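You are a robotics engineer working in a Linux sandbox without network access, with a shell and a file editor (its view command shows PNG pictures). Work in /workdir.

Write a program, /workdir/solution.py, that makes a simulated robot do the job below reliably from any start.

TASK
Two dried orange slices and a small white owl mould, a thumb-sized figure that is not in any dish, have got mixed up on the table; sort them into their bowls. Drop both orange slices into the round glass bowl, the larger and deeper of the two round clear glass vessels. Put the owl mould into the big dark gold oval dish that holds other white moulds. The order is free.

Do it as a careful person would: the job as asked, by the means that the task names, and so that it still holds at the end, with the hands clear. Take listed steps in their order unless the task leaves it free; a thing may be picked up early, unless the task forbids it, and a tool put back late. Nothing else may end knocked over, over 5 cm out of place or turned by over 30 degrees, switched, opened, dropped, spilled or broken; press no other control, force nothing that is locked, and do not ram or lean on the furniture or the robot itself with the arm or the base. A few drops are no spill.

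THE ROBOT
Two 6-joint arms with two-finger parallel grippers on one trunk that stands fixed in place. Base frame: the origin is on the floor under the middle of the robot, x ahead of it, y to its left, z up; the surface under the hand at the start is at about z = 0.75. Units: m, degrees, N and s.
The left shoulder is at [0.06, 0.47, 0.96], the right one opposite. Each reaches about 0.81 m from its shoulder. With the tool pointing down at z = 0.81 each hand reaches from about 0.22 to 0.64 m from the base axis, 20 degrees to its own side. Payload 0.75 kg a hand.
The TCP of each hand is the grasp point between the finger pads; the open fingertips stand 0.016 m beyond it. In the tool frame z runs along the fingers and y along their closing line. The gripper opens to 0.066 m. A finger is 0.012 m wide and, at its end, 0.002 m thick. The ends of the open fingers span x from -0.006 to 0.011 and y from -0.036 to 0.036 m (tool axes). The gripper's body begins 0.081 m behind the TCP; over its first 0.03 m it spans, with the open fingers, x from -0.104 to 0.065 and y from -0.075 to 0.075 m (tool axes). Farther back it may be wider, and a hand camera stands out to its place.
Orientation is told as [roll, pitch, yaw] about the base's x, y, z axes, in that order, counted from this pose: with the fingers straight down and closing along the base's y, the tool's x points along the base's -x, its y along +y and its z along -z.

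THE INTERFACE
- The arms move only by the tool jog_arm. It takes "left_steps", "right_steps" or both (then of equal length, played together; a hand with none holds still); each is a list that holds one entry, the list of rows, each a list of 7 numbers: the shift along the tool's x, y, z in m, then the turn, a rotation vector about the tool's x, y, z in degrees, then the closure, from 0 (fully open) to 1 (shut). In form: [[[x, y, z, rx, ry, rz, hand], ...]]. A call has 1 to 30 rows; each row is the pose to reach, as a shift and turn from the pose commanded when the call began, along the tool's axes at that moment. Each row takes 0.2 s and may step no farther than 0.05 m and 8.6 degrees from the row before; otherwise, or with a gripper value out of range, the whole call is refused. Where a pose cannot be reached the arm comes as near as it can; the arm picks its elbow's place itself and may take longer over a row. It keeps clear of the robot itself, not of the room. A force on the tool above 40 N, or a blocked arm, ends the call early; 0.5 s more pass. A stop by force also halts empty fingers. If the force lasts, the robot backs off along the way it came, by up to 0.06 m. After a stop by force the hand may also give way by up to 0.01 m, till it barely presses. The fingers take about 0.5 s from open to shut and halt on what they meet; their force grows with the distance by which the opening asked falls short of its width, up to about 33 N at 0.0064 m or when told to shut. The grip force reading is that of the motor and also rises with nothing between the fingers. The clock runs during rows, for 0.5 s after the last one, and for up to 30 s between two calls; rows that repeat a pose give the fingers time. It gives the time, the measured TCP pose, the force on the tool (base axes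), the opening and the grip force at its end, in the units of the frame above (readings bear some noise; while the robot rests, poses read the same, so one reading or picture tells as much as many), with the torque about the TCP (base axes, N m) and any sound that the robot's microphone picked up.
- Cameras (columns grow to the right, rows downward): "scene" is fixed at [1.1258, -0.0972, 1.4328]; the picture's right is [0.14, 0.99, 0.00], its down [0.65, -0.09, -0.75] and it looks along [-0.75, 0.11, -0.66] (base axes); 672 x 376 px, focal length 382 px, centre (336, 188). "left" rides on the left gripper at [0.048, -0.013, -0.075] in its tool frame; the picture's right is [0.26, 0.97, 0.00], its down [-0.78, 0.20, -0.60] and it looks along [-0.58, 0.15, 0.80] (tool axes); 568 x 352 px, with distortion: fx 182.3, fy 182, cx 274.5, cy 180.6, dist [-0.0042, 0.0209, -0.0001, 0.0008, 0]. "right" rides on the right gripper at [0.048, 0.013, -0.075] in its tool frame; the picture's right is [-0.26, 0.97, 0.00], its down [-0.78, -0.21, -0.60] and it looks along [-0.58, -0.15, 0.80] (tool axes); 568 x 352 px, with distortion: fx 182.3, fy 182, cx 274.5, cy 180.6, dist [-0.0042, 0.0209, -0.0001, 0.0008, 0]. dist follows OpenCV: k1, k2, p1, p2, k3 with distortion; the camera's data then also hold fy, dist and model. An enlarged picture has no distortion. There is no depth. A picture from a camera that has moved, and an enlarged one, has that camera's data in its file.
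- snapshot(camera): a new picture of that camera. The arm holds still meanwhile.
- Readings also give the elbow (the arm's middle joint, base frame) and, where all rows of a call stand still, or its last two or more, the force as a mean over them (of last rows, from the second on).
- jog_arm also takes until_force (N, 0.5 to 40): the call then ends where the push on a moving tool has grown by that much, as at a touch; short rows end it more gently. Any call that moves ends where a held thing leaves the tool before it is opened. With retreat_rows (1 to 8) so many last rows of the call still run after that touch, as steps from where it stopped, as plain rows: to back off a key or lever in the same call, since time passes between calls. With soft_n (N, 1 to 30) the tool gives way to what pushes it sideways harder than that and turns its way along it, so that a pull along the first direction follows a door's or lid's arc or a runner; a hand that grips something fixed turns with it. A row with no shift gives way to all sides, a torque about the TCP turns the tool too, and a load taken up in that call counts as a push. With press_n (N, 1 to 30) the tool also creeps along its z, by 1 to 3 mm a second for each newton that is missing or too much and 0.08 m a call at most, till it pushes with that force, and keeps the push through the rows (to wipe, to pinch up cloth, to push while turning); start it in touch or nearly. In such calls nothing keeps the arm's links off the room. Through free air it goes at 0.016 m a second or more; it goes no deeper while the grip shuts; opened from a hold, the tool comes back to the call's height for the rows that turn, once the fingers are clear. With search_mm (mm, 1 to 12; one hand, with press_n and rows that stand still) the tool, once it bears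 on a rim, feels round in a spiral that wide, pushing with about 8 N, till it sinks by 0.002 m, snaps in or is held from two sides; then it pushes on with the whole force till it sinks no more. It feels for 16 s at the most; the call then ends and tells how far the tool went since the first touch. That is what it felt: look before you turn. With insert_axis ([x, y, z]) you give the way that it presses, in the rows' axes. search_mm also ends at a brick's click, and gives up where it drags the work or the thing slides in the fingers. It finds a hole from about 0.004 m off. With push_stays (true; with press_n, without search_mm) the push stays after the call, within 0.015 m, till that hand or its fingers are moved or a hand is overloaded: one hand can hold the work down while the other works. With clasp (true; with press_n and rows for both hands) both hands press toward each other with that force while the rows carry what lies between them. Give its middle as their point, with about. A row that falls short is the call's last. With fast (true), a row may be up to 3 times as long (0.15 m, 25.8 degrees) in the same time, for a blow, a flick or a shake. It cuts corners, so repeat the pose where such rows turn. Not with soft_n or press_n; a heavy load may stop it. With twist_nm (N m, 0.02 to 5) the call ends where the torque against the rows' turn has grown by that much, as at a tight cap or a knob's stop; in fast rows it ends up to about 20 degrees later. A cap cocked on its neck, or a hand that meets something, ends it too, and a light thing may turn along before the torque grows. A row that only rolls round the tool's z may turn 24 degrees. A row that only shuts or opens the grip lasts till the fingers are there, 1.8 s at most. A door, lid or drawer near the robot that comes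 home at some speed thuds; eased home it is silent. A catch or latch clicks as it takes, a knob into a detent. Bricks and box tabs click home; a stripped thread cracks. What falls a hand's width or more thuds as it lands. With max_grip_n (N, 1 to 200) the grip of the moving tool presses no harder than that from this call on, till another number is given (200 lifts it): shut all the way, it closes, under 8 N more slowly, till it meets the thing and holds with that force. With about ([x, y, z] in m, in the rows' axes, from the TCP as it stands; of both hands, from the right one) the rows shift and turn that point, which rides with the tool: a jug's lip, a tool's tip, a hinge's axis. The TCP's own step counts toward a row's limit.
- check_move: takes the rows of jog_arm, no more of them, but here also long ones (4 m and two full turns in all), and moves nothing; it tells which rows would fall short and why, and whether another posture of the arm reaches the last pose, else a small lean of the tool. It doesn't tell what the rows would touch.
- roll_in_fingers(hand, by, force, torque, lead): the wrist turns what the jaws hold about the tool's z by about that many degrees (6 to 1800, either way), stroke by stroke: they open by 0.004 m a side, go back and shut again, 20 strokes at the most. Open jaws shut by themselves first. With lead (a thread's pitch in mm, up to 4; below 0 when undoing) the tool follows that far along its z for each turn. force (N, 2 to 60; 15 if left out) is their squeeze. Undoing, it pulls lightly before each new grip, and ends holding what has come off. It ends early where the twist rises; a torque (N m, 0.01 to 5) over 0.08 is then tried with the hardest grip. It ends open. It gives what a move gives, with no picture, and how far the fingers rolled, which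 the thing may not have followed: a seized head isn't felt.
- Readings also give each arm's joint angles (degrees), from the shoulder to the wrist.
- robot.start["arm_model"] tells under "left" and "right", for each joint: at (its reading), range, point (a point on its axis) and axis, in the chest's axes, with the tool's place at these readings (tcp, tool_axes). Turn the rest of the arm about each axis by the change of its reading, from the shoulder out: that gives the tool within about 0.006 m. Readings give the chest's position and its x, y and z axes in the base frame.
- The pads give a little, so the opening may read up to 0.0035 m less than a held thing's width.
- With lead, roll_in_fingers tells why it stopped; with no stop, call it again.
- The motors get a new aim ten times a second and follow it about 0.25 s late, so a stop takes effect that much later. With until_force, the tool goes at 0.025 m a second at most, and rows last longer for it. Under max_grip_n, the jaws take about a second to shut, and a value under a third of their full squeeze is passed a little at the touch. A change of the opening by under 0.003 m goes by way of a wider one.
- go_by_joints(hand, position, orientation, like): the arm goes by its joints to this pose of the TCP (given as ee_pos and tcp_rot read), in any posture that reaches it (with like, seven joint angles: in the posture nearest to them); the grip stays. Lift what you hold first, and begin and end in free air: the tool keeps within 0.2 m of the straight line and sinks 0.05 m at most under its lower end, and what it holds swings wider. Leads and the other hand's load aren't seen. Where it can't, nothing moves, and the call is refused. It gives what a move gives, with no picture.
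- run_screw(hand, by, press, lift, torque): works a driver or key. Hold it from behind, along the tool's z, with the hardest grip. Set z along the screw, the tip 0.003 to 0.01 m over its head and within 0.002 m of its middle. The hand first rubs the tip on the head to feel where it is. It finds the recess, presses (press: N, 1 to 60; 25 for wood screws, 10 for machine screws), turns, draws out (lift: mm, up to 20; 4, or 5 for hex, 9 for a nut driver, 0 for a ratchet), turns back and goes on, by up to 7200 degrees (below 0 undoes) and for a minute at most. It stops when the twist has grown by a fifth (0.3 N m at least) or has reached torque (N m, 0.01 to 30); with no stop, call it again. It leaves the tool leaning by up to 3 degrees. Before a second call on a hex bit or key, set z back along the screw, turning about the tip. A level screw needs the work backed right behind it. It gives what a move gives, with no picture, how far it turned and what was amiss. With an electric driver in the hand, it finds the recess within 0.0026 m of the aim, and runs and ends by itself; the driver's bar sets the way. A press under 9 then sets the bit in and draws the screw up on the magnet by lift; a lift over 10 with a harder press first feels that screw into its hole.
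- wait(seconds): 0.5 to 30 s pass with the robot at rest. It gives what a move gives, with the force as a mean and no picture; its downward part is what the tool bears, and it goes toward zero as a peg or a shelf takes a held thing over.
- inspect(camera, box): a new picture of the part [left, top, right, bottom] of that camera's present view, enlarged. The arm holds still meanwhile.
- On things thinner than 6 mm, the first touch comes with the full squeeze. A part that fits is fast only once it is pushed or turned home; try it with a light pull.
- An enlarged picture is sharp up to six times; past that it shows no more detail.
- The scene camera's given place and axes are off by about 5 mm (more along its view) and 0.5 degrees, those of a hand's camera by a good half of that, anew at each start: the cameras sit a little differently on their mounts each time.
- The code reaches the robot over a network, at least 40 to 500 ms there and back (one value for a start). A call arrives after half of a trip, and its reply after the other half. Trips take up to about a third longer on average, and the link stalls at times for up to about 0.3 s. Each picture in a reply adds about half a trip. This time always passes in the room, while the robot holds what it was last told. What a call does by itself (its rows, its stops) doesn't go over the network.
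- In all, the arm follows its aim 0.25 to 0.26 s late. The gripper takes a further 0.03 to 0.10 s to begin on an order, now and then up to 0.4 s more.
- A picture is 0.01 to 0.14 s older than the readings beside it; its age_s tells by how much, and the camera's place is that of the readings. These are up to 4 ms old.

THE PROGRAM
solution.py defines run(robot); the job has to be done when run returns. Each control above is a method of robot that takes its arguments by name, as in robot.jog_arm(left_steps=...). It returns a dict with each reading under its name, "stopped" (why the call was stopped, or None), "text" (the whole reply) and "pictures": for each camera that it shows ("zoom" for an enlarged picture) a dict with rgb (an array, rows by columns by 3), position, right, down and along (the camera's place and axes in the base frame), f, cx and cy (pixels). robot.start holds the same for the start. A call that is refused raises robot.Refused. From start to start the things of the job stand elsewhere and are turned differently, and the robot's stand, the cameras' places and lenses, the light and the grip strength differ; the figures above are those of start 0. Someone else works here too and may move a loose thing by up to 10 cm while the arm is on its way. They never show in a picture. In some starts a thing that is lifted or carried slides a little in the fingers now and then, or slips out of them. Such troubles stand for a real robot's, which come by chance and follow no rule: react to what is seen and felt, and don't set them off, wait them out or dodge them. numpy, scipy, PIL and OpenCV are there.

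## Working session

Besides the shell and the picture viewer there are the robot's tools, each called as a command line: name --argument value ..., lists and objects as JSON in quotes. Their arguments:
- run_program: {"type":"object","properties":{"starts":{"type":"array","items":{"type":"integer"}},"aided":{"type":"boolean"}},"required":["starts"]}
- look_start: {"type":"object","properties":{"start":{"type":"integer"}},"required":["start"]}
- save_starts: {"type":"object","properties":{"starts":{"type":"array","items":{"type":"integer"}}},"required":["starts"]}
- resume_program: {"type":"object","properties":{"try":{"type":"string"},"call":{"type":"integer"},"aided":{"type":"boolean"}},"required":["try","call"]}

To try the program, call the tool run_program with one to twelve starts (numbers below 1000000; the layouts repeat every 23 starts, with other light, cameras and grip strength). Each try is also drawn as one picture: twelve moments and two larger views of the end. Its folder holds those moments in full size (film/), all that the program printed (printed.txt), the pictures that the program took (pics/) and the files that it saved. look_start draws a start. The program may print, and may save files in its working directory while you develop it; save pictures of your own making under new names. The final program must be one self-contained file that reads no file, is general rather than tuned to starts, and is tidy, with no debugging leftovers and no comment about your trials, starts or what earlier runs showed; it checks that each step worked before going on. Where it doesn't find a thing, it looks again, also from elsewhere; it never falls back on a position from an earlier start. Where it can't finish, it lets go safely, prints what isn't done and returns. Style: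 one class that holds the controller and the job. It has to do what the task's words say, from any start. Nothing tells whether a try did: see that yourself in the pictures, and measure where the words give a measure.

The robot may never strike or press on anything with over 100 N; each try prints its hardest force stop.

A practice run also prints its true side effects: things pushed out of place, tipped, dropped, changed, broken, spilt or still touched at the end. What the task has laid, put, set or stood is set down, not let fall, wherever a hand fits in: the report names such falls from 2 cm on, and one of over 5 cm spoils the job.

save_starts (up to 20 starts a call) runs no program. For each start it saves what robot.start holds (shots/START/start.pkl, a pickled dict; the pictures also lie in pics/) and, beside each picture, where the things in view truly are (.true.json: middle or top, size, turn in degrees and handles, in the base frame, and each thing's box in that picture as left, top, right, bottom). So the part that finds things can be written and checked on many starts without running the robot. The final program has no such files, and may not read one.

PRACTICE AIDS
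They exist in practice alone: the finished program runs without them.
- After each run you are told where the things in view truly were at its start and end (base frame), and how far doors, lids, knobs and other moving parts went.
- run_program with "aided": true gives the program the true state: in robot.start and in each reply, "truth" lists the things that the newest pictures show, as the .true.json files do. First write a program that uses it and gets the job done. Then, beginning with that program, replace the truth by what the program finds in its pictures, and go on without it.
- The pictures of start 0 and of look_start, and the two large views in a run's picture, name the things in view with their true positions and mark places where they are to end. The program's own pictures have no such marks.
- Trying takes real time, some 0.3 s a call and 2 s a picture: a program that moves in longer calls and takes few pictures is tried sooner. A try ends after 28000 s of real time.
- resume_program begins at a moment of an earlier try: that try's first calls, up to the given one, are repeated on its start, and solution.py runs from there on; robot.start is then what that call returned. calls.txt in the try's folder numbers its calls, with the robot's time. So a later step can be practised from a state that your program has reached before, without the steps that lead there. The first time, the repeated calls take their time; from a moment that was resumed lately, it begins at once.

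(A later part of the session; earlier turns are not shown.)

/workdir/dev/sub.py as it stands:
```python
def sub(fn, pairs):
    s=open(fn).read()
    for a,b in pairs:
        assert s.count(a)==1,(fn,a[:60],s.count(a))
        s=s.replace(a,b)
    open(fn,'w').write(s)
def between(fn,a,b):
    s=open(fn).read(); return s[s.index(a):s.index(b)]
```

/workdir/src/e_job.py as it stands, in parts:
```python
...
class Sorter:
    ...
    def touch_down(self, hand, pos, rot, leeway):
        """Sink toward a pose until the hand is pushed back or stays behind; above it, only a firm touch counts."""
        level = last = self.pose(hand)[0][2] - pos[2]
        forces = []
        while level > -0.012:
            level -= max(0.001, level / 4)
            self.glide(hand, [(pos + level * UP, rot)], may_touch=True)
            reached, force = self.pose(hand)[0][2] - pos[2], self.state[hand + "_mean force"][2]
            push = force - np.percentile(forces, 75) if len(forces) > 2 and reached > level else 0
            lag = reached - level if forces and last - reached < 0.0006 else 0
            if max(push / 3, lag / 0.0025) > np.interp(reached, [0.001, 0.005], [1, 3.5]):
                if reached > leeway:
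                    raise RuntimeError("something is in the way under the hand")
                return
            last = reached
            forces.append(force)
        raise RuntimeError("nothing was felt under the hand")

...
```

```bash
cd /workdir; sed -n 320,600p src/e_job.py; sed -n 1,62p runs/025_start59/dev_log.txt
```

```text
    def find_loose(self, views, least):
        """Find what is still to be sorted; tell whether that is just what was expected.

        What is expected counts from the score `least` on, a slice beyond that only if it is sure."""
        if "owl" in self.lifted and "dish" in self.known and self.owl_is_in_dish(views[0]):
            self.wanted["owl"] = 0
        self.loose = []
        for kind in ("owl", "slice") if self.wanted["owl"] else ("slice",):
            matches = [match for match in find_any(views, LOOKS[kind], WORK) if self.can_be_loose(match)]
            self.loose += [match for rank, match in enumerate(matches[:COUNTS[kind]])
                           if match.score >= (least if rank < self.wanted[kind] else 1)]
        return all(self.count_loose(kind) == count for kind, count in self.wanted.items())

    def find_fixture(self, name, views, area):
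        """Find a vessel or an obstacle: where it was, or else anywhere in the area."""
        if name in self.known and self.find_again(self.known[name], views):
            return
        self.known.pop(name, None)
        matches = [match for match in find(views, name, area) if match.score >= 1 and self.stands_free(match)]
        if matches:
            self.known[name] = matches[0]
            if name == "dish":
                self.moulds = mould_tiers(views[0], matches[0])

    def survey(self, scene):
        """Add the hands' views to the scene camera's, correct the map by them, and find all that stands there."""
        self.draw_room()
        slices = [thing.xy[0] for thing in find_any([scene], LOOKS["slice"][:2], WORK) if thing.score >= 1]
        middle = np.clip(np.mean(slices), 0.27, 0.42) if slices else 0.35
        pictures = self.look_around(NEAR_SIGHTS + [middle, 0, 0])
        if self.scene is None:
            sightings = [(hand, view, tcp, register(view, tcp, self.chart, 0.015)) for hand, view, tcp in pictures]
            self.scene = adjust_scene(scene, [sighting for sighting in sightings if sighting[3]])
            scene = self.map_table()
        views = [scene] + [self.place_view(*picture, 0.015) for picture in pictures]
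        self.find_fixture("dish", [scene], WORK)
        self.find_fixture("bowl", views, WORK)
        for name in OBSTACLES:
            self.find_fixture(name, views, NEAR_WORK)
        self.litter = litter_map(views)
        return views

    def take_stock(self, thorough):
        """See how things stand: with the scene camera, and if that leaves a doubt, with the hands' too."""
        for hand in SIDE:
            self.tuck(hand)
        scene = self.map_table()
        if thorough or not (all([self.find_again(self.known[name], [scene]) for name in self.known if name != "candle"])
                            and self.find_loose([scene], 1)):
            views = self.survey(scene)
            if not self.find_loose(views, 0.75) and not self.loose:
                self.draw_room()
                views += [self.place_view(*picture, 0.015) for picture in self.look_around(WIDE_SIGHTS)]
                self.find_loose(views, 0.75)
        self.draw_room()

    # ------------------------------------------------------------ planning

    def stance_at(self, hand, thing, places, points, leans, headings=None):
        """The best stance for taking this thing from one of these places on the table, or for leaving it there."""
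        def penalty(spots, rot):
            tips = spots[:, None] + np.array([[0, -0.03, TIP], [0, 0.03, TIP]]) @ rot.T
            return look_up(self.litter, ROOM, tips).sum(1) + 5 * rot[2, 0] ** 2 * (thing.kind == "slice")

        return best_stance(self.arms[hand], self.room, lambda rot: grasp_place(thing, places, rot), points, leans,
                           headings, penalty)

    def free_places(self, places):
        """Those of the places that have the most room around them."""
        gaps = cv2.distanceTransform((self.room[..., 1] == 0).astype(np.uint8), cv2.DIST_L2, 5) * ROOM.step
        gaps = np.minimum(look_up(gaps, ROOM, places), 0.05)
        best = np.argsort(-gaps)[:40]
        return places[best[gaps[best] > 0.018]]

    def plan_bowl(self, hand, thing):
        points, places = hand_points(0.046), self.known["bowl"].xy[None]
        return best_stance(self.arms[hand], self.room, lambda rot: grasp_place(thing, places, rot, RIM + 0.004),
                           points[points[:, 2] < -0.02], LEANS[1:])

    def plan_dish(self, hand, thing, lean):
        dish = self.known["dish"]
        places = lattice(np.arange(-0.1, 0.11, 0.006))[:, :2] + dish.xy
        places = self.free_places(places[[lies_in(xy, DISH_FLOOR, dish) for xy in places]])
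        return best_stance(self.arms[hand], self.room, lambda rot: grasp_place(thing, places, rot),
                           np.r_[hand_points(0.03 + RELEASE), held_points(thing, lean)], [lean])

    def plan_relay(self, hand, thing, lean):
        """A clear place on the table, toward the thing's vessel, that both hands reach with ease."""
        toward = self.known[VESSELS[thing.kind]].xy - thing.xy
        places = np.array([thing.xy + share * toward + [ahead, 0]
                           for share, ahead in product(np.linspace(0.1, 0.9, 17), np.linspace(0, 0.1, 6))])
        near = np.linalg.norm(places[:, None] - [arm.shoulder[:2] for arm in self.arms.values()], axis=2).max(1) < 0.61
        clean = look_up(cv2.dilate(self.litter, disc(0.025)), ROOM, places) < 0.9
        points = np.r_[hand_points(GRASPS[thing.kind].opening), held_points(thing, lean)]
        return self.stance_at(hand, thing, self.free_places(places[near & clean]), points, [lean])

    def plan(self, thing):
        """The hand, the grasp and the end of the way for a thing: its vessel, or the other hand's reach."""
        if VESSELS[thing.kind] not in self.known:
            raise RuntimeError(f"the {VESSELS[thing.kind]} is not found")
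        self.draw_room(without=thing)
        headings = np.degrees(thing.yaw) + np.array([-6, 0, 6, 174, 180, 186]) if thing.name == "lying owl" else None
        points, plans = hand_points(GRASPS[thing.kind].opening), []
        for hand in SIDE:
            drop = self.plan_bowl(hand, thing) if thing.kind == "slice" else None
            for lean in LEANS:
                grasp = self.stance_at(hand, thing, thing.xy[None], points, [lean], headings)
                if np.isfinite(grasp.cost):
                    end = drop or self.plan_dish(hand, thing, lean)
                    plans.append(Record(hand=hand, grasp=grasp, end=end, relay=False, cost=grasp.cost + end.cost))
        if min([plan.cost for plan in plans], default=0) > 8:
            for plan in list(plans):
                end = self.plan_relay(plan.hand, thing, plan.grasp.lean)
                plans.append(altered(plan, end=end, relay=True, cost=plan.grasp.cost + end.cost + 5))
        plans = [plan for plan in plans if np.isfinite(plan.cost)]
        if not plans:
            raise RuntimeError(f"no hand can take the {thing.kind} to its place")
        return min(plans, key=lambda plan: plan.cost)

    # ------------------------------------------------------------ the steps

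    def approach(self, thing):
        """Come down over a thing with open fingers, following it if it is moved; give the plan."""
        grasp = GRASPS[thing.kind]
        for _ in range(5):
            plan = self.plan(thing)
            hand, rot = plan.hand, plan.grasp.rot
            for other, side in SIDE.items():
                if other != hand:
                    self.tuck(other, aside=np.linalg.norm(thing.xy - [0.14, 0.25 * side]) < 0.3)
            self.arms[hand].closure = 1 - grasp.opening / FULL_OPENING
            self.draw_room()
            self.travel(hand, plan.grasp.pos - 0.14 * rot[:, 2], rot)
            if self.has_moved(thing, self.look(hand, FRESH_DOUBT)):
                continue
            for move, above, doubt in zip((self.travel, self.settle), grasp.looks, (0.002, 0.001)):
                move(hand, grasp_place(thing, thing.xy, rot) + above * UP, rot)
                if self.has_moved(thing, self.look(hand, doubt)):
                    self.rise(hand)
                    break
            else:
                return plan
        raise RuntimeError(f"the {thing.kind} does not stay in its place")

    def pick(self, thing, hand, stance):
        arm, grasp, rot = self.arms[hand], GRASPS[thing.kind], stance.rot
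        pos = grasp_place(thing, thing.xy, rot)
        if thing.kind == "slice":
            for _ in range(3):
                self.settle(hand, pos + 0.006 * UP, rot, 0.0012)
                self.touch_down(hand, pos, rot, 0.005)
                if np.linalg.norm((self.pose(hand)[0] - pos)[:2]) < 0.0025:
                    break
        else:
            for above in (0.022, 0.0):
                self.settle(hand, pos + above * UP, rot)
        self.grip(hand, grasp.shut, grasp.force)
        here = self.pose(hand)[0]
        arm.load = Record(thing=thing, grasp=grasp, points=held_points(thing, stance.lean), home=(here, rot),
                          offset=(here - pos) * UP, width=self.opening(hand))
        self.check_hold(hand)
        self.loose = [other for other in self.loose if other is not thing]
        self.lifted.add(thing.kind)
        self.draw_room()
        self.glide(hand, [(here + 0.025 * UP, rot)], pace=0.01)
        self.check_hold(hand)

    def rise(self, hand):
        pos, rot = self.pose(hand)
        self.glide(hand, [(pos + 0.07 * UP, rot)], pace=0.015)

    def let_go(self, hand):
        self.grip(hand, self.opening(hand) + RELEASE)
        self.arms[hand].load = None
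        self.rise(hand)

    def set_down(self, hand, pos, rot):
        """Lower what the hand holds until it rests, and leave it there."""
        slide = self.arms[hand].load.grasp.slide
        self.settle(hand, pos + (slide + 0.008) * UP, rot, 0.003)
        self.check_hold(hand)
        self.touch_down(hand, pos, rot, slide)
        self.let_go(hand)

    def put_on_table(self, hand, pos, rot):
        self.travel(hand, pos + 0.05 * UP, rot)
        self.look(hand, 0.003)
        self.set_down(hand, pos, rot)

    def count_dropped_slice(self):
        self.wanted["slice"] = max(0, self.wanted["slice"] - 1)

    def drop_into_bowl(self, hand):
        bowl, load = self.known["bowl"], self.arms[hand].load
        for _ in range(5):
            self.draw_room()
            stance = self.plan_bowl(hand, load.thing)
            if not np.isfinite(stance.cost):
                raise RuntimeError("the bowl is out of this hand's reach")
            rot = stance.rot
            self.travel(hand, stance.pos - 0.08 * rot[:, 2], rot)
            if self.has_moved(bowl, self.look(hand, 0.002)):
                continue
            self.settle(hand, grasp_place(load.thing, bowl.xy, rot, RIM + 0.035), rot, 0.003)
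            if self.has_moved(bowl, self.look(hand, 0.001)):
                continue
            for above in (0.018, 0.004):
                self.settle(hand, grasp_place(load.thing, bowl.xy, rot, RIM + above) + load.offset, rot)
            self.check_hold(hand)
            self.let_go(hand)
            matches = find_any([self.look(hand, 0.001)], LOOKS["slice"], around(bowl.xy, 0.012))
            if not any(match.score > 0.5 and distance(match, bowl) < 0.02 for match in matches):
                raise RuntimeError("the slice is not seen in the bowl")
            return self.count_dropped_slice()
        raise RuntimeError("the bowl does not stay in its place")

    def put_into_dish(self, hand, lean):
        load = self.arms[hand].load
        for _ in range(5):
            self.draw_room()
            stance = self.plan_dish(hand, load.thing, lean)
            if not np.isfinite(stance.cost):
                raise RuntimeError("this hand finds no room in the dish")
            self.travel(hand, stance.pos + 0.055 * UP, stance.rot)
            if not self.has_moved(self.known["dish"]):
                return self.set_down(hand, stance.pos + load.offset, stance.rot)
        raise RuntimeError("the dish does not stay in its place")

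    def sort(self, thing):
        plan = self.approach(thing)
        self.pick(thing, plan.hand, plan.grasp)
        if plan.relay:
            self.put_on_table(plan.hand, plan.end.pos + self.arms[plan.hand].load.offset, plan.end.rot)
        elif thing.kind == "slice":
            self.drop_into_bowl(plan.hand)
        else:
            self.put_into_dish(plan.hand, plan.grasp.lean)

    def is_over_bowl(self, hand):
        pos, rot = self.pose(hand)
        return np.linalg.norm((pos + TIP * rot[:, 2])[:2] - self.known["bowl"].xy) < 0.02

    def recover(self):
        """Put back what a hand still holds, count a slice that has slipped into the bowl, and lift the hands."""
        self.state = self.robot.wait(seconds=1)
        for hand, arm in self.arms.items():
            with suppress(Exception):
                if self.holds(hand):
                    self.put_on_table(hand, *arm.load.home)
                elif arm.load and arm.load.thing.kind == "slice" and self.is_over_bowl(hand):
                    self.count_dropped_slice()
            with suppress(Exception):
                if arm.load:
                    self.let_go(hand)
                elif self.pose(hand)[0][2] < TABLE + 0.12:
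                    self.rise(hand)
            arm.load = None

    def run(self):
        setbacks = 0
        for count in range(ROUNDS + 1):
            try:
                self.take_stock(thorough=not count or setbacks > 0)
                if not self.loose or count == ROUNDS:
                    break
                self.sort(self.loose[setbacks // 3 % len(self.loose)])
                setbacks = 0
            except Exception as setback:
                print("Looking again:", setback)
                setbacks += 1
                self.recover()
        for kind, vessel in VESSELS.items():
            count = max(self.wanted[kind], self.count_loose(kind))
            if count:
                print(f"Not done: {count} {kind} not seen to go into the {vessel}.")


def run(robot):
    Sorter(robot).run()
[  8    3.7] SURVEY
[  9   14.0]  travel left [ 408.9  193.5 1050. ] miss[ 0.6 -1.3  3.2] rot[-0.  -0.1 -0.2] F[-13.3  10.1  -8.6] w65.9 cpu0.1
[ 10   14.0]   CAMERA left [-0.6 -1.4 -2.7]
[ 12   19.2]  travel left [ 242.4   16.2 1050. ] miss[-1.4 -1.3 -3. ] rot[-0.1 -0.   0.3] F[-5.9 18.6 -8.8] w65.9 cpu0.0
[ 14   23.2]  travel left [ 223.7  195.9 1050. ] miss[-1.5  3.3  2. ] rot[-0.4 -0.1 -0.3] F[  5.5 -11.7   2.8] w65.9 cpu0.0
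[ 16   28.0]  travel left [ 140.  250. 1060.] miss[-0.6 -0.2  3.2] rot[-0.1 -0.2  0. ] F[  5.2 -10.3   4.3] w65.9 cpu0.1
[ 18   33.1]  travel right [ 408.9 -193.5 1050. ] miss[-0.7 -1.5  0. ] rot[ 0.  -0.1 -0.2] F[-12.1  -9.3  -6.7] w66.2 cpu0.1
[ 19   33.1]   CAMERA right [2.3 0.3 2.4]
[ 21   38.4]  travel right [ 242.4  -16.2 1050. ] miss[-1.   3.4  1.4] rot[-0.2  0.2 -0.1] F[ -5.5 -17.2  -7.6] w66.2 cpu0.1
[ 23   42.4]  travel right [ 223.7 -195.9 1050. ] miss[ 1.1 -1.   3.1] rot[ 1.  -0.5  0.2] F[ 5.5 10.8  4.2] w66.2 cpu0.0
[ 25   47.2]  travel right [ 140. -250. 1060.] miss[-0.3  0.5  1.1] rot[ 0.3 -0.2  0.2] F[4.1 9.2 3.7] w66.2 cpu0.1
[ 32   48.4]   view 2 left n 80 err [-2.   2.  -0.4] [ 0.9 -0.5 -0.2] cpu0.3
[ 32   48.4]   view 3 left n 90 err [-0.5  0.8 -1.2] [ 0.8 -0.8  0.1] cpu0.3
[ 32   48.4]   view 4 left n 139 err [-0.6  0.5 -1.6] [ 1.  -0.9 -0.1] cpu0.4
[ 32   48.4]   view 5 right n 142 err [-2.4 -1.9 -0. ] [-1.3 -0.4 -0.9] cpu0.4
[ 32   48.4]   view 6 right n 100 err [-1.1 -0.9 -3. ] [-1.  -1.1 -1.2] cpu0.4
[ 32   48.4]   view 7 right n 147 err [ 0.6 -0.2 -0.9] [-1.4 -0.7 -0.8] cpu0.4
[ 32   48.4] STOCK {'owl': 1, 'slice': 2} standing_owl(312,146 y0 s1.55) large_slice(277,-2 y0 s1.99) small_slice(254,-116 y0 s1.86) | candle(612,-104 y0 s1.64) dish(616,134 y80 s1.78) bowl(396,-228 y0 s1.74) cup(439,89 y0 s1.60) bottle(464,153 y0 s1.53) square_glass(407,0 y-2 s1.98) tealight_glass(451,-339 y0 s2.57)
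[ 32   48.4] PLAN standing_owl(312,146 y0 s1.55) left  pos[312.7 144.  778.4] lean12 gap22 cost0.4 head-52 -> pos[601.1 182.4 778.4] lean12 gap16 cost1.3 head-36 cpu0.6
[ 33   87.9]  travel left [294.8 166.9 915.4] miss[ 1.7 -0.3  0.2] rot[-0.2 -0.2 -0.1] F[-8.3  8.5 -0.1] w51.7 cpu0.1
[ 34   87.9]   view 8 left n 106 err [-1.1 -2.2 -1.5] [ 1.4 -0.5 -0.7] cpu0.4
[ 34   87.9]   spot standing_owl(312,146 y0 s1.55)  standing_owl(312,146 y0 s1.31)
[ 35   91.6]  travel left [312.7 144.  838.4] miss[-1.1  0.8 -2.1] rot[0.4 0.2 0. ] F[ 2.4 -1.1  5.8] w51.7 cpu0.1
[ 36   91.6]   view 9 left n 101 err [-0.9 -2.6 -1.2] [ 1.7 -0.  -1.1] cpu0.2
[ 36   91.6]   spot standing_owl(312,145 y0 s1.55)  standing_owl(312,145 y0 s1.33)
[ 37   94.0]   settle [313.2 143.5 826.4] miss[-0.8  1.7  0.1] rot[-0.1 -0.3  0. ] F[ 2.1 -1.9  6.4] w51.7
[ 38   94.0]   view 10 left n 111 err [-0.6 -2.7 -1.1] [ 1.7 -0.  -1.1] cpu0.2
[ 38   94.0]   spot standing_owl(312,145 y0 s1.55)  standing_owl(312,145 y0 s1.31)
[ 39   96.8]   settle [313.2 143.5 800.4] miss[ 0.8 -1.1  1.4] rot[ 0.  -0.2 -0. ] F[ 3.1 -1.8  5.7] w51.7
[ 40   98.7]   settle [313.2 143.5 778.4] miss[-0.9 -1.3 -0.1] rot[-0.   0.1  0. ] F[ 2.8 -2.7  5.7] w51.7
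[ 41  101.7]   grip 0.015 w28.9 f13.5
[ 41  101.7]   hold w28.9 f13.5
[ 42  103.9]   hold w28.9 f13.2
[ 42  103.9]   CARRY [313. 141. 818.] [441. 277. 818.] [484. 251. 818.] [484. 251. 845.] [601. 182. 845.] [601. 182. 833.]
[ 43  110.6]   hold w28.9 f13.4
[ 43  110.6]  travel left [601.1 182.4 833.4] miss[-1.5  2.3 -4.9] rot[ 1.   0.8 -0.4] F[-14.6   8.1   2.4] w28.9 cpu0.1
[ 47  110.6]   spot dish(616,134 y80 s1.78)  dish(616,132 y79 s1.53) dish(568,176 y7 s0.69) dish(575,90 y22 s0.66)
[ 48  115.0]   settle [601.1 182.4 815.1] miss[ 1.7 -1.1  1.2] rot[-0.3 -0.5  0.4] F[ 5.8 -3.4  4.3] w28.9
[ 48  115.0]   hold w28.9 f13.5
[ 49  116.6]     sink miss[ 0.2 -0.3  1.9] rot[-0.1 -0.3 -0.1] F[ 4.7 -2.9  5.3] w28.9
[ 50  118.1]     sink miss[-0.9  0.4  0.4] rot[0.1 0.1 0. ] F[-2.   0.6  4.7] w28.9
[ 51  119.6]     sink miss[ 2.7 -1.3  6.9] rot[-0.5 -0.6 -0. ] F[-21.7  10.    3.4] w28.9
[ 52  121.2]     sink miss[-2.3  1.5 -0.1] rot[-0.1  0.2  0.2] F[-3.8  1.6  3.3] w28.9
[ 53  122.7]     sink miss[-0.4  0.5  5. ] rot[-0.2  0.3  0.2] F[-24.1  12.2   1.8] w28.9
[ 54  124.2]     sink miss[ 0.5 -0.   7.5] rot[-0.3 -0.1  0.2] F[-11.6   6.1   3.6] w28.9
[ 55  125.8]     sink miss[ 1.3 -0.5  8.8] rot[-0.4 -0.3  0.2] F[-5.4  3.2  4.2] w28.9
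[ 55  125.8]   touch [601.1 182.4 777.1] miss[ 1.3 -0.5 14. ] rot[-0.4 -0.3  0.2] F[-5.4  3.2  4.2] w28.9
[ 56  128.3]   grip 0.0429 w42.9 f0.0
[ 58  137.5]  travel left [ 140.  250. 1060.] miss[1.4 2.2 8.6] rot[-2.2 -0.6 -0.2] F[ 3.1 -4.8 -2.5] w42.9 cpu0.1
[ 65  138.7] STOCK {'owl': 0, 'slice': 2} large_slice(276,-2 y0 s1.66) small_slice(254,-116 y0 s1.56) | candle(612,-104 y0 s1.65) dish(616,134 y80 s1.78) bowl(396,-228 y0 s1.74) cup(441,88 y0 s1.60) bottle(467,151 y0 s1.53) square_glass(408,0 y-1 s1.98) tealight_glass(450,-339 y0 s2.57)
[ 65  138.7] PLAN large_slice(276,-2 y0 s1.66) right  pos[279.8  -1.2 767. ] lean0 gap22 cost0.5 head5 -> pos[ 398.7 -226.1  843. ] lean0 gap22 cost0.3 head36 cpu0.1
[ 66  151.2]  travel left [ 270.  520. 1080.] miss[1.  1.2 1.2] rot[ 0.2 -0.4 -0.1] F[-8.4 -3.8 -6.4] w42.9 cpu0.0
[ 68  157.7]  travel right [279.8  -1.2 907. ] miss[ 0.8  1.  -0.6] rot[-0.   0.1 -0.3] F[ -8.4 -17.   -2.1] w49.9 cpu0.1
[ 69  157.7]   view 13 right n 135 err [-0.8 -1.6 -1.9] [-1.3 -1.  -0.7] cpu0.4
[ 69  157.7]   spot large_slice(277,-1 y0 s1.66)  large_slice(277,-1 y0 s1.61)
[ 70  161.3]  travel right [280.3  -0.7 812. ] miss[ 0.5  1.6 -1.6] rot[ 0.  -0.2  0.1] F[0.8 2.8 4.6] w49.9 cpu0.0
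[ 71  161.3]   view 14 right n 138 err [-0.5 -1.9 -2.2] [-1.2 -0.8 -0.4] cpu0.3
[ 71  161.3]   spot large_slice(277,-1 y0 s1.66)  large_slice(277,-1 y0 s1.64)
[ 72  164.1]   settle [280.3  -1.2 783. ] miss[0.2 0.4 1.9] rot[ 0.   0.  -0.1] F[1.2 3.1 4.6] w49.9
[ 73  164.1]   view 15 right n 105 err [-0.3 -1.8 -2.4] [-1.1 -0.7 -0.3] cpu0.2
[ 73  164.1]   spot large_slice(277,-1 y0 s1.66)  large_slice(277,-1 y0 s1.65)
[ 75  168.3]   settle [280.3  -1.2 773. ] miss[0.9 0.7 1.1] rot[-0.   0.2  0. ] F[ -8.7 -15.7   2.9] w49.9
```

```bash
cd /workdir; python3 - <<'E'
import glob,re
import numpy as np
for f in sorted(glob.glob('runs/02[45]_*/dev_log.txt')):
    L=open(f).read().split('\n'); seq=[]
    for l in L:
        m=re.search(r'(sink|touch).*miss\[(.*?)\].*F\[(.*?)\] w([\d.]+)',l)
        if not m: continue
        z=float(m[2].split()[2]); F=float(m[3].split()[2])
        if m[1]=='sink': seq.append((z,F))
        else:
            if float(m[4])<45: print(f[5:16],'w',m[4],'end %5.1f'%z,'n',len(seq),' '.join('%.1f/%.1f'%s for s in seq[-8:]))
            seq=[]
E
```

```text
024_start46 w 28.2 end   2.3 n 14 2.6/4.5 3.7/4.5 2.2/4.7 2.9/4.0 3.4/5.0 3.9/4.9 4.2/5.1 4.8/5.0
024_start47 w 28.9 end  -1.7 n 16 0.2/4.8 -0.5/3.6 0.5/4.1 0.1/3.3 1.0/-7.0 1.9/-6.9 1.8/3.5 2.6/7.9
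024_start48 w 29.0 end   2.5 n 15 1.8/4.5 2.7/4.6 1.8/3.3 1.5/4.2 2.4/4.9 3.4/5.6 4.5/5.8 5.4/7.3
024_start49 w 29.0 end  -0.2 n 15 -0.8/2.1 0.3/3.5 1.2/4.0 1.5/4.8 2.1/4.6 2.7/4.3 2.4/4.3 2.9/4.9
024_start50 w 29.3 end   0.2 n 15 2.1/4.4 1.3/4.3 0.7/3.9 1.3/4.1 0.6/4.0 1.6/5.2 2.5/6.7 3.5/7.1
024_start51 w 28.7 end   0.3 n 15 4.2/4.7 3.2/4.8 3.7/4.4 2.4/4.5 2.9/4.9 1.3/3.2 2.3/3.6 3.2/5.3
024_start52 w 28.9 end   0.4 n 15 2.4/3.3 1.2/3.5 1.9/4.1 2.3/4.5 0.7/3.9 1.3/5.3 2.3/5.2 3.3/6.8
024_start53 w 28.7 end   0.3 n 15 1.3/5.6 1.3/5.6 1.8/5.2 0.4/5.3 -0.4/5.6 0.5/8.2 1.4/8.0 2.3/10.8
024_start53 w 28.7 end   3.1 n 14 8.6/4.4 5.8/3.3 6.8/3.9 7.6/4.6 7.0/4.7 6.2/4.8 4.8/4.0 5.9/4.1
024_start53 w 34.2 end  -0.4 n 13 0.2/5.4 0.2/5.2 -0.7/5.1 -0.6/5.4 0.1/7.4 1.3/5.7 2.2/6.4 3.2/7.8
024_start54 w 28.9 end   0.7 n 15 3.9/4.9 3.2/5.2 2.9/5.0 3.7/5.0 3.4/4.9 3.4/4.8 2.6/5.2 3.6/4.9
024_start54 w 33.8 end  -0.8 n 13 2.0/4.8 2.6/4.7 0.9/3.4 1.9/3.3 2.4/2.8 1.4/2.5 2.4/4.6 3.4/4.4
024_start55 w 29.3 end  -0.8 n 16 1.0/4.3 1.3/5.0 1.1/4.9 0.6/4.7 1.9/4.2 1.9/4.7 2.4/5.9 3.4/6.3
024_start56 w 28.8 end   1.0 n 15 3.0/3.8 4.2/4.3 5.5/3.8 2.9/3.7 3.8/4.0 3.9/3.7 3.5/3.3 4.3/3.9
024_start57 w 28.7 end   1.0 n 14 2.0/5.0 0.5/3.6 0.8/3.6 1.5/3.9 2.3/3.9 1.1/3.8 2.2/4.5 3.1/5.9
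025_start58 w 29.0 end   2.0 n 14 0.8/4.6 0.6/4.4 0.8/4.2 0.6/4.8 1.6/5.1 2.8/4.7 3.5/4.4 4.3/5.9
025_start59 w 28.9 end  14.0 n 7 1.9/5.3 0.4/4.7 6.9/3.4 -0.1/3.3 5.0/1.8 7.5/3.6 8.8/4.2
025_start60 w 28.7 end   1.6 n 14 -1.0/4.4 0.2/4.4 -1.4/4.5 -0.4/3.8 0.7/3.6 1.6/4.3 2.8/4.1 3.7/6.4
025_start61 w 28.9 end   4.6 n 16 6.9/4.2 6.7/4.3 6.5/4.0 7.1/3.4 7.6/4.4 8.2/4.4 8.2/4.2 8.9/4.5
025_start62 w 28.9 end   2.4 n 14 4.6/4.0 5.3/3.7 5.9/4.2 6.4/4.2 6.9/4.4 5.6/4.6 3.7/4.5 4.7/4.1
025_start63 w 28.5 end   2.6 n 15 0.2/4.1 0.9/4.1 0.8/5.2 1.8/5.3 2.7/5.9 3.9/5.8 4.9/7.1 5.9/6.9
025_start64 w 29.0 end  15.8 n 6 5.6/4.4 5.1/4.2 3.8/4.3 3.8/4.3 7.1/3.8 9.0/4.6
025_start65 w 28.8 end   0.2 n 16 0.6/3.7 2.0/2.2 4.8/3.2 4.9/3.7 4.2/4.3 3.2/4.1 3.4/4.9 4.3/6.2
025_start66 w 28.9 end   6.9 n 14 2.7/5.3 3.3/6.5 4.4/5.4 5.3/7.4 6.3/7.7 7.3/8.9 8.1/10.1 9.1/10.3
025_start67 w 28.8 end   1.8 n 15 1.1/4.7 2.1/4.4 2.9/3.7 3.7/4.3 3.1/4.6 3.9/4.7 4.3/4.7 5.0/4.7
025_start68 w 28.9 end   1.0 n 14 1.7/4.7 2.3/4.8 0.5/4.5 1.0/4.7 2.1/4.3 1.7/4.6 2.3/5.5 3.3/5.3
```

```bash
cd /workdir; cp -r src dev/src_v6; python3 - <<'E'
exec(open('dev/sub.py').read())
sub('src/e_job.py',[('''        """Sink toward a pose until the hand is pushed back or stays behind; above it, only a firm touch counts."""
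''','''        """Sink toward a pose until the hand is pushed back or stays behind; above it, only a firm push counts."""
'''),
('''        while level > -0.012:
''','''        while level > -0.022 and last > -0.012:
'''),
('''            lag = reached - level if forces and last - reached < 0.0006 else 0
''','''            halted = forces and last - reached < 0.0006 and (reached < 0.005 or push > 2)
            lag = reached - level if halted else 0
''')])
E
sed -n '/def touch_down/,/nothing was felt/p' src/e_job.py; dev/build.sh; python3 -c "import solution"
```

```text
    def touch_down(self, hand, pos, rot, leeway):
        """Sink toward a pose until the hand is pushed back or stays behind; above it, only a firm push counts."""
        level = last = self.pose(hand)[0][2] - pos[2]
        forces = []
        while level > -0.022 and last > -0.012:
            level -= max(0.001, level / 4)
            self.glide(hand, [(pos + level * UP, rot)], may_touch=True)
            reached, force = self.pose(hand)[0][2] - pos[2], self.state[hand + "_mean force"][2]
            push = force - np.percentile(forces, 75) if len(forces) > 2 and reached > level else 0
            halted = forces and last - reached < 0.0006 and (reached < 0.005 or push > 2)
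            lag = reached - level if halted else 0
            if max(push / 3, lag / 0.0025) > np.interp(reached, [0.001, 0.005], [1, 3.5]):
                if reached > leeway:
                    raise RuntimeError("something is in the way under the hand")
                return
            last = reached
            forces.append(force)
        raise RuntimeError("nothing was felt under the hand")
```

run_program --starts '[59,64,66,61]'

```text
start 59: the program ran to its end; ended at 298 s after 149 calls; force stops 0; side effects: none; picture: runs/026_start59/film.png
truly, at the start (base frame, m): owl mould middle [0.313, 0.146, 0.779], turned 70.0 degrees; oval dish middle [0.617, 0.134, 0.77], turned -100.0 degrees; dried orange slice middle [0.279, -0.002, 0.753], turned 100.0 degrees; round glass bowl middle [0.399, -0.229, 0.787], turned -123.0 degrees; dried orange slice middle [0.257, -0.117, 0.753], turned 28.0 degrees; paper cup middle [0.442, 0.089, 0.796], turned 108.0 degrees; fragrance bottle cap middle [0.467, 0.154, 0.806], turned -98.0 degrees; fragrance bottle middle [0.467, 0.154, 0.78], turned -98.0 degrees; square glass middle [0.41, 0.0, 0.78], turned -93.0 degrees; pipette middle [0.394, -0.088, 0.758], turned 33.0 degrees; taper candle middle [0.613, -0.103, 0.962], turned -90.0 degrees; wooden wick holder middle [0.398, -0.065, 0.752], turned 38.0 degrees; place mat middle [0.377, -0.051, 0.751], turned -90.0 degrees; long candle wick middle [0.482, -0.016, 0.757], turned -85.0 degrees; paper towel middle [0.321, 0.344, 0.751], its own corners [[0.212, 0.233, 0.754], [0.428, 0.231, 0.753], [0.43, 0.455, 0.757], [0.214, 0.458, 0.754]], 100% lying open; paper towel middle [0.331, 0.355, 0.75], its own corners [[0.271, 0.212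, 0.75], [0.477, 0.302, 0.75], [0.391, 0.499, 0.752], [0.185, 0.409, 0.748]], 100% lying open
truly, at the end (base frame, m): owl mould middle [0.596, 0.179, 0.779], turned 101.0 degrees; oval dish middle [0.617, 0.134, 0.77], turned -100.0 degrees; dried orange slice middle [0.395, -0.225, 0.757], turned 131.0 degrees; round glass bowl middle [0.394, -0.225, 0.787], turned -123.0 degrees; paper towel middle [0.321, 0.344, 0.751], its own corners [[0.212, 0.233, 0.754], [0.428, 0.231, 0.753], [0.43, 0.455, 0.757], [0.214, 0.458, 0.754]], 100% lying open; paper towel middle [0.331, 0.355, 0.75], its own corners [[0.271, 0.212, 0.75], [0.477, 0.302, 0.75], [0.391, 0.499, 0.752], [0.185, 0.409, 0.748]], 100% lying open; pipette middle [0.391, -0.084, 0.758], turned 32.0 degrees; fragrance bottle cap middle [0.466, 0.157, 0.806], turned -99.0 degrees; paper cup middle [0.44, 0.092, 0.796], turned 107.0 degrees; place mat middle [0.374, -0.046, 0.751], turned -91.0 degrees; tealight glass middle [0.453, -0.34, 0.764], turned -90.0 degrees; fragrance bottle middle [0.466, 0.157, 0.78], turned -99.0 degrees; wooden wick holder middle [0.395, -0.061, 0.752], turned 38.0 degrees

start 64: the program ran to its end; ended at 286 s after 156 calls; force stops 0; side effects: none; picture: runs/026_start64/film.png
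truly, at the start (base frame, m): owl mould middle [0.359, 0.151, 0.779], turned -101.0 degrees; oval dish middle [0.667, 0.134, 0.77], turned -100.0 degrees; dried orange slice middle [0.353, 0.098, 0.753], turned -177.0 degrees; round glass bowl middle [0.516, -0.22, 0.787], turned 80.0 degrees; dried orange slice middle [0.298, -0.002, 0.753], turned 133.0 degrees; pipette middle [0.444, -0.088, 0.758], turned 33.0 degrees; place mat middle [0.427, -0.051, 0.751], turned -90.0 degrees; wooden wick holder middle [0.448, -0.065, 0.752], turned 38.0 degrees; square glass middle [0.46, 0.001, 0.78], turned -93.0 degrees; paper cup middle [0.492, 0.089, 0.796], turned 108.0 degrees; fragrance bottle cap middle [0.517, 0.154, 0.806], turned -98.0 degrees; taper candle middle [0.663, -0.103, 0.962], turned -90.0 degrees; long candle wick middle [0.532, -0.016, 0.757], turned -85.0 degrees; fragrance bottle middle [0.517, 0.154, 0.78], turned -98.0 degrees; paper towel middle [0.371, 0.344, 0.751], its own corners [[0.262, 0.233, 0.754], [0.478, 0.231, 0.753], [0.48, 0.456, 0.757], [0.264, 0.458, 0.754]], 100% lying open; paper towel middle [0.381, 0.355, 0.75], its own corners [[0.321, 0.212, 0.75], [0.527, 0.302, 0.75], [0.441, 0.499, 0.752], [0.235, 0.409, 0.748]], 100% lying open
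truly, at the end (base frame, m): owl mould middle [0.654, 0.185, 0.779], turned -41.0 degrees; oval dish middle [0.667, 0.134, 0.77], turned -100.0 degrees; dried orange slice middle [0.519, -0.218, 0.757], turned 146.0 degrees; round glass bowl middle [0.516, -0.219, 0.787], turned 80.0 degrees; dried orange slice middle [0.508, -0.222, 0.761], turned 89.0 degrees; paper towel middle [0.371, 0.344, 0.751], its own corners [[0.262, 0.233, 0.754], [0.478, 0.231, 0.753], [0.48, 0.456, 0.757], [0.264, 0.458, 0.754]], 100% lying open; paper towel middle [0.381, 0.355, 0.75], its own corners [[0.321, 0.212, 0.75], [0.527, 0.302, 0.75], [0.441, 0.499, 0.752], [0.235, 0.409, 0.748]], 100% lying open; pipette middle [0.444, -0.087, 0.758], turned 33.0 degrees

start 66: the program ran to its end; ended at 664 s after 389 calls; force stops 0; side effects: none; picture: runs/026_start66/film.png
truly, at the start (base frame, m): owl mould middle [0.213, 0.147, 0.778], turned 98.0 degrees; oval dish middle [0.617, 0.134, 0.77], turned -100.0 degrees; dried orange slice middle [0.342, 0.105, 0.753], turned -177.0 degrees; round glass bowl middle [0.409, -0.223, 0.787], turned -42.0 degrees; dried orange slice middle [0.247, -0.177, 0.753], turned -42.0 degrees; pipette middle [0.394, -0.088, 0.758], turned 33.0 degrees; paper cup middle [0.442, 0.089, 0.796], turned 108.0 degrees; fragrance bottle cap middle [0.467, 0.154, 0.806], turned -98.0 degrees; wooden wick holder middle [0.398, -0.065, 0.752], turned 38.0 degrees; place mat middle [0.377, -0.051, 0.751], turned -90.0 degrees; square glass middle [0.41, 0.0, 0.78], turned -93.0 degrees; fragrance bottle middle [0.467, 0.154, 0.78], turned -98.0 degrees; taper candle middle [0.613, -0.103, 0.962], turned -90.0 degrees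; long candle wick middle [0.482, -0.016, 0.757], turned -85.0 degrees; tealight glass middle [0.453, -0.34, 0.764], turned -90.0 degrees; paper towel middle [0.321, 0.344, 0.751], its own corners [[0.212, 0.233, 0.754], [0.428, 0.231, 0.753], [0.43, 0.455, 0.757], [0.214, 0.458, 0.754]], 100% lying open
truly, at the end (base frame, m): owl mould middle [0.606, 0.189, 0.779], turned -138.0 degrees; oval dish middle [0.617, 0.134, 0.77], turned -100.0 degrees; dried orange slice middle [0.455, -0.044, 0.757], turned -59.0 degrees; round glass bowl middle [0.42, -0.217, 0.787], turned -41.0 degrees; dried orange slice middle [0.418, -0.22, 0.757], turned -42.0 degrees; paper towel middle [0.321, 0.344, 0.751], its own corners [[0.212, 0.233, 0.754], [0.428, 0.231, 0.753], [0.43, 0.455, 0.757], [0.214, 0.458, 0.754]], 100% lying open; paper towel middle [0.331, 0.355, 0.75], its own corners [[0.271, 0.212, 0.75], [0.477, 0.302, 0.75], [0.391, 0.499, 0.752], [0.185, 0.409, 0.748]], 100% lying open; pipette middle [0.408, -0.07, 0.758], turned 36.0 degrees; fragrance bottle cap middle [0.476, 0.16, 0.806], turned -97.0 degrees; paper cup middle [0.45, 0.094, 0.796], turned 109.0 degrees; tealight glass middle [0.453, -0.34, 0.764], turned -90.0 degrees; fragrance bottle middle [0.476, 0.16, 0.78], turned -97.0 degrees; place mat middle [0.388, -0.043, 0.751], turned -90.0 degrees
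Looking again: the right arm was stopped: stopped in row 15 (right hand): the held thing left the tool; the commanded pose is now the measured one
Looking again: something is in the way under the hand
Looking again: something is in the way under the hand
Looking again: the slice is not between the fingers
Looking again: the slice is not between the fingers

start 61: the program ran to its end; ended at 250 s after 168 calls; force stops 0; side effects: none; picture: runs/026_start61/film.png
truly, at the start (base frame, m): owl mould middle [0.296, 0.051, 0.779], turned 172.0 degrees; oval dish middle [0.667, 0.134, 0.77], turned -100.0 degrees; dried orange slice middle [0.313, -0.02, 0.753], turned 122.0 degrees; round glass bowl middle [0.51, -0.234, 0.787], turned -93.0 degrees; dried orange slice middle [0.344, -0.203, 0.753], turned -122.0 degrees; pipette middle [0.444, -0.088, 0.758], turned 33.0 degrees; taper candle middle [0.663, -0.103, 0.962], turned -90.0 degrees; wooden wick holder middle [0.448, -0.065, 0.752], turned 38.0 degrees; paper cup middle [0.492, 0.089, 0.796], turned 108.0 degrees; place mat middle [0.427, -0.051, 0.751], turned -90.0 degrees; tealight glass middle [0.503, -0.34, 0.764], turned -90.0 degrees; square glass middle [0.46, 0.0, 0.78], turned -93.0 degrees; fragrance bottle cap middle [0.517, 0.154, 0.806], turned -98.0 degrees; fragrance bottle middle [0.517, 0.154, 0.78], turned -98.0 degrees; long candle wick middle [0.532, -0.016, 0.757], turned -85.0 degrees; candlestick middle [0.663, -0.103, 0.818], turned -60.0 degrees
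truly, at the end (base frame, m): owl mould middle [0.656, 0.19, 0.779], turned -168.0 degrees; oval dish middle [0.667, 0.134, 0.77], turned -100.0 degrees; dried orange slice middle [0.506, -0.232, 0.757], turned 89.0 degrees; round glass bowl middle [0.507, -0.232, 0.787], turned -94.0 degrees; dried orange slice middle [0.511, -0.231, 0.761], turned -144.0 degrees; paper towel middle [0.371, 0.344, 0.751], its own corners [[0.262, 0.233, 0.754], [0.478, 0.231, 0.753], [0.48, 0.455, 0.757], [0.264, 0.458, 0.754]], 100% lying open; paper towel middle [0.381, 0.355, 0.75], its own corners [[0.321, 0.212, 0.75], [0.527, 0.302, 0.75], [0.441, 0.499, 0.752], [0.235, 0.409, 0.748]], 100% lying open; pipette middle [0.442, -0.085, 0.758], turned 33.0 degrees
```

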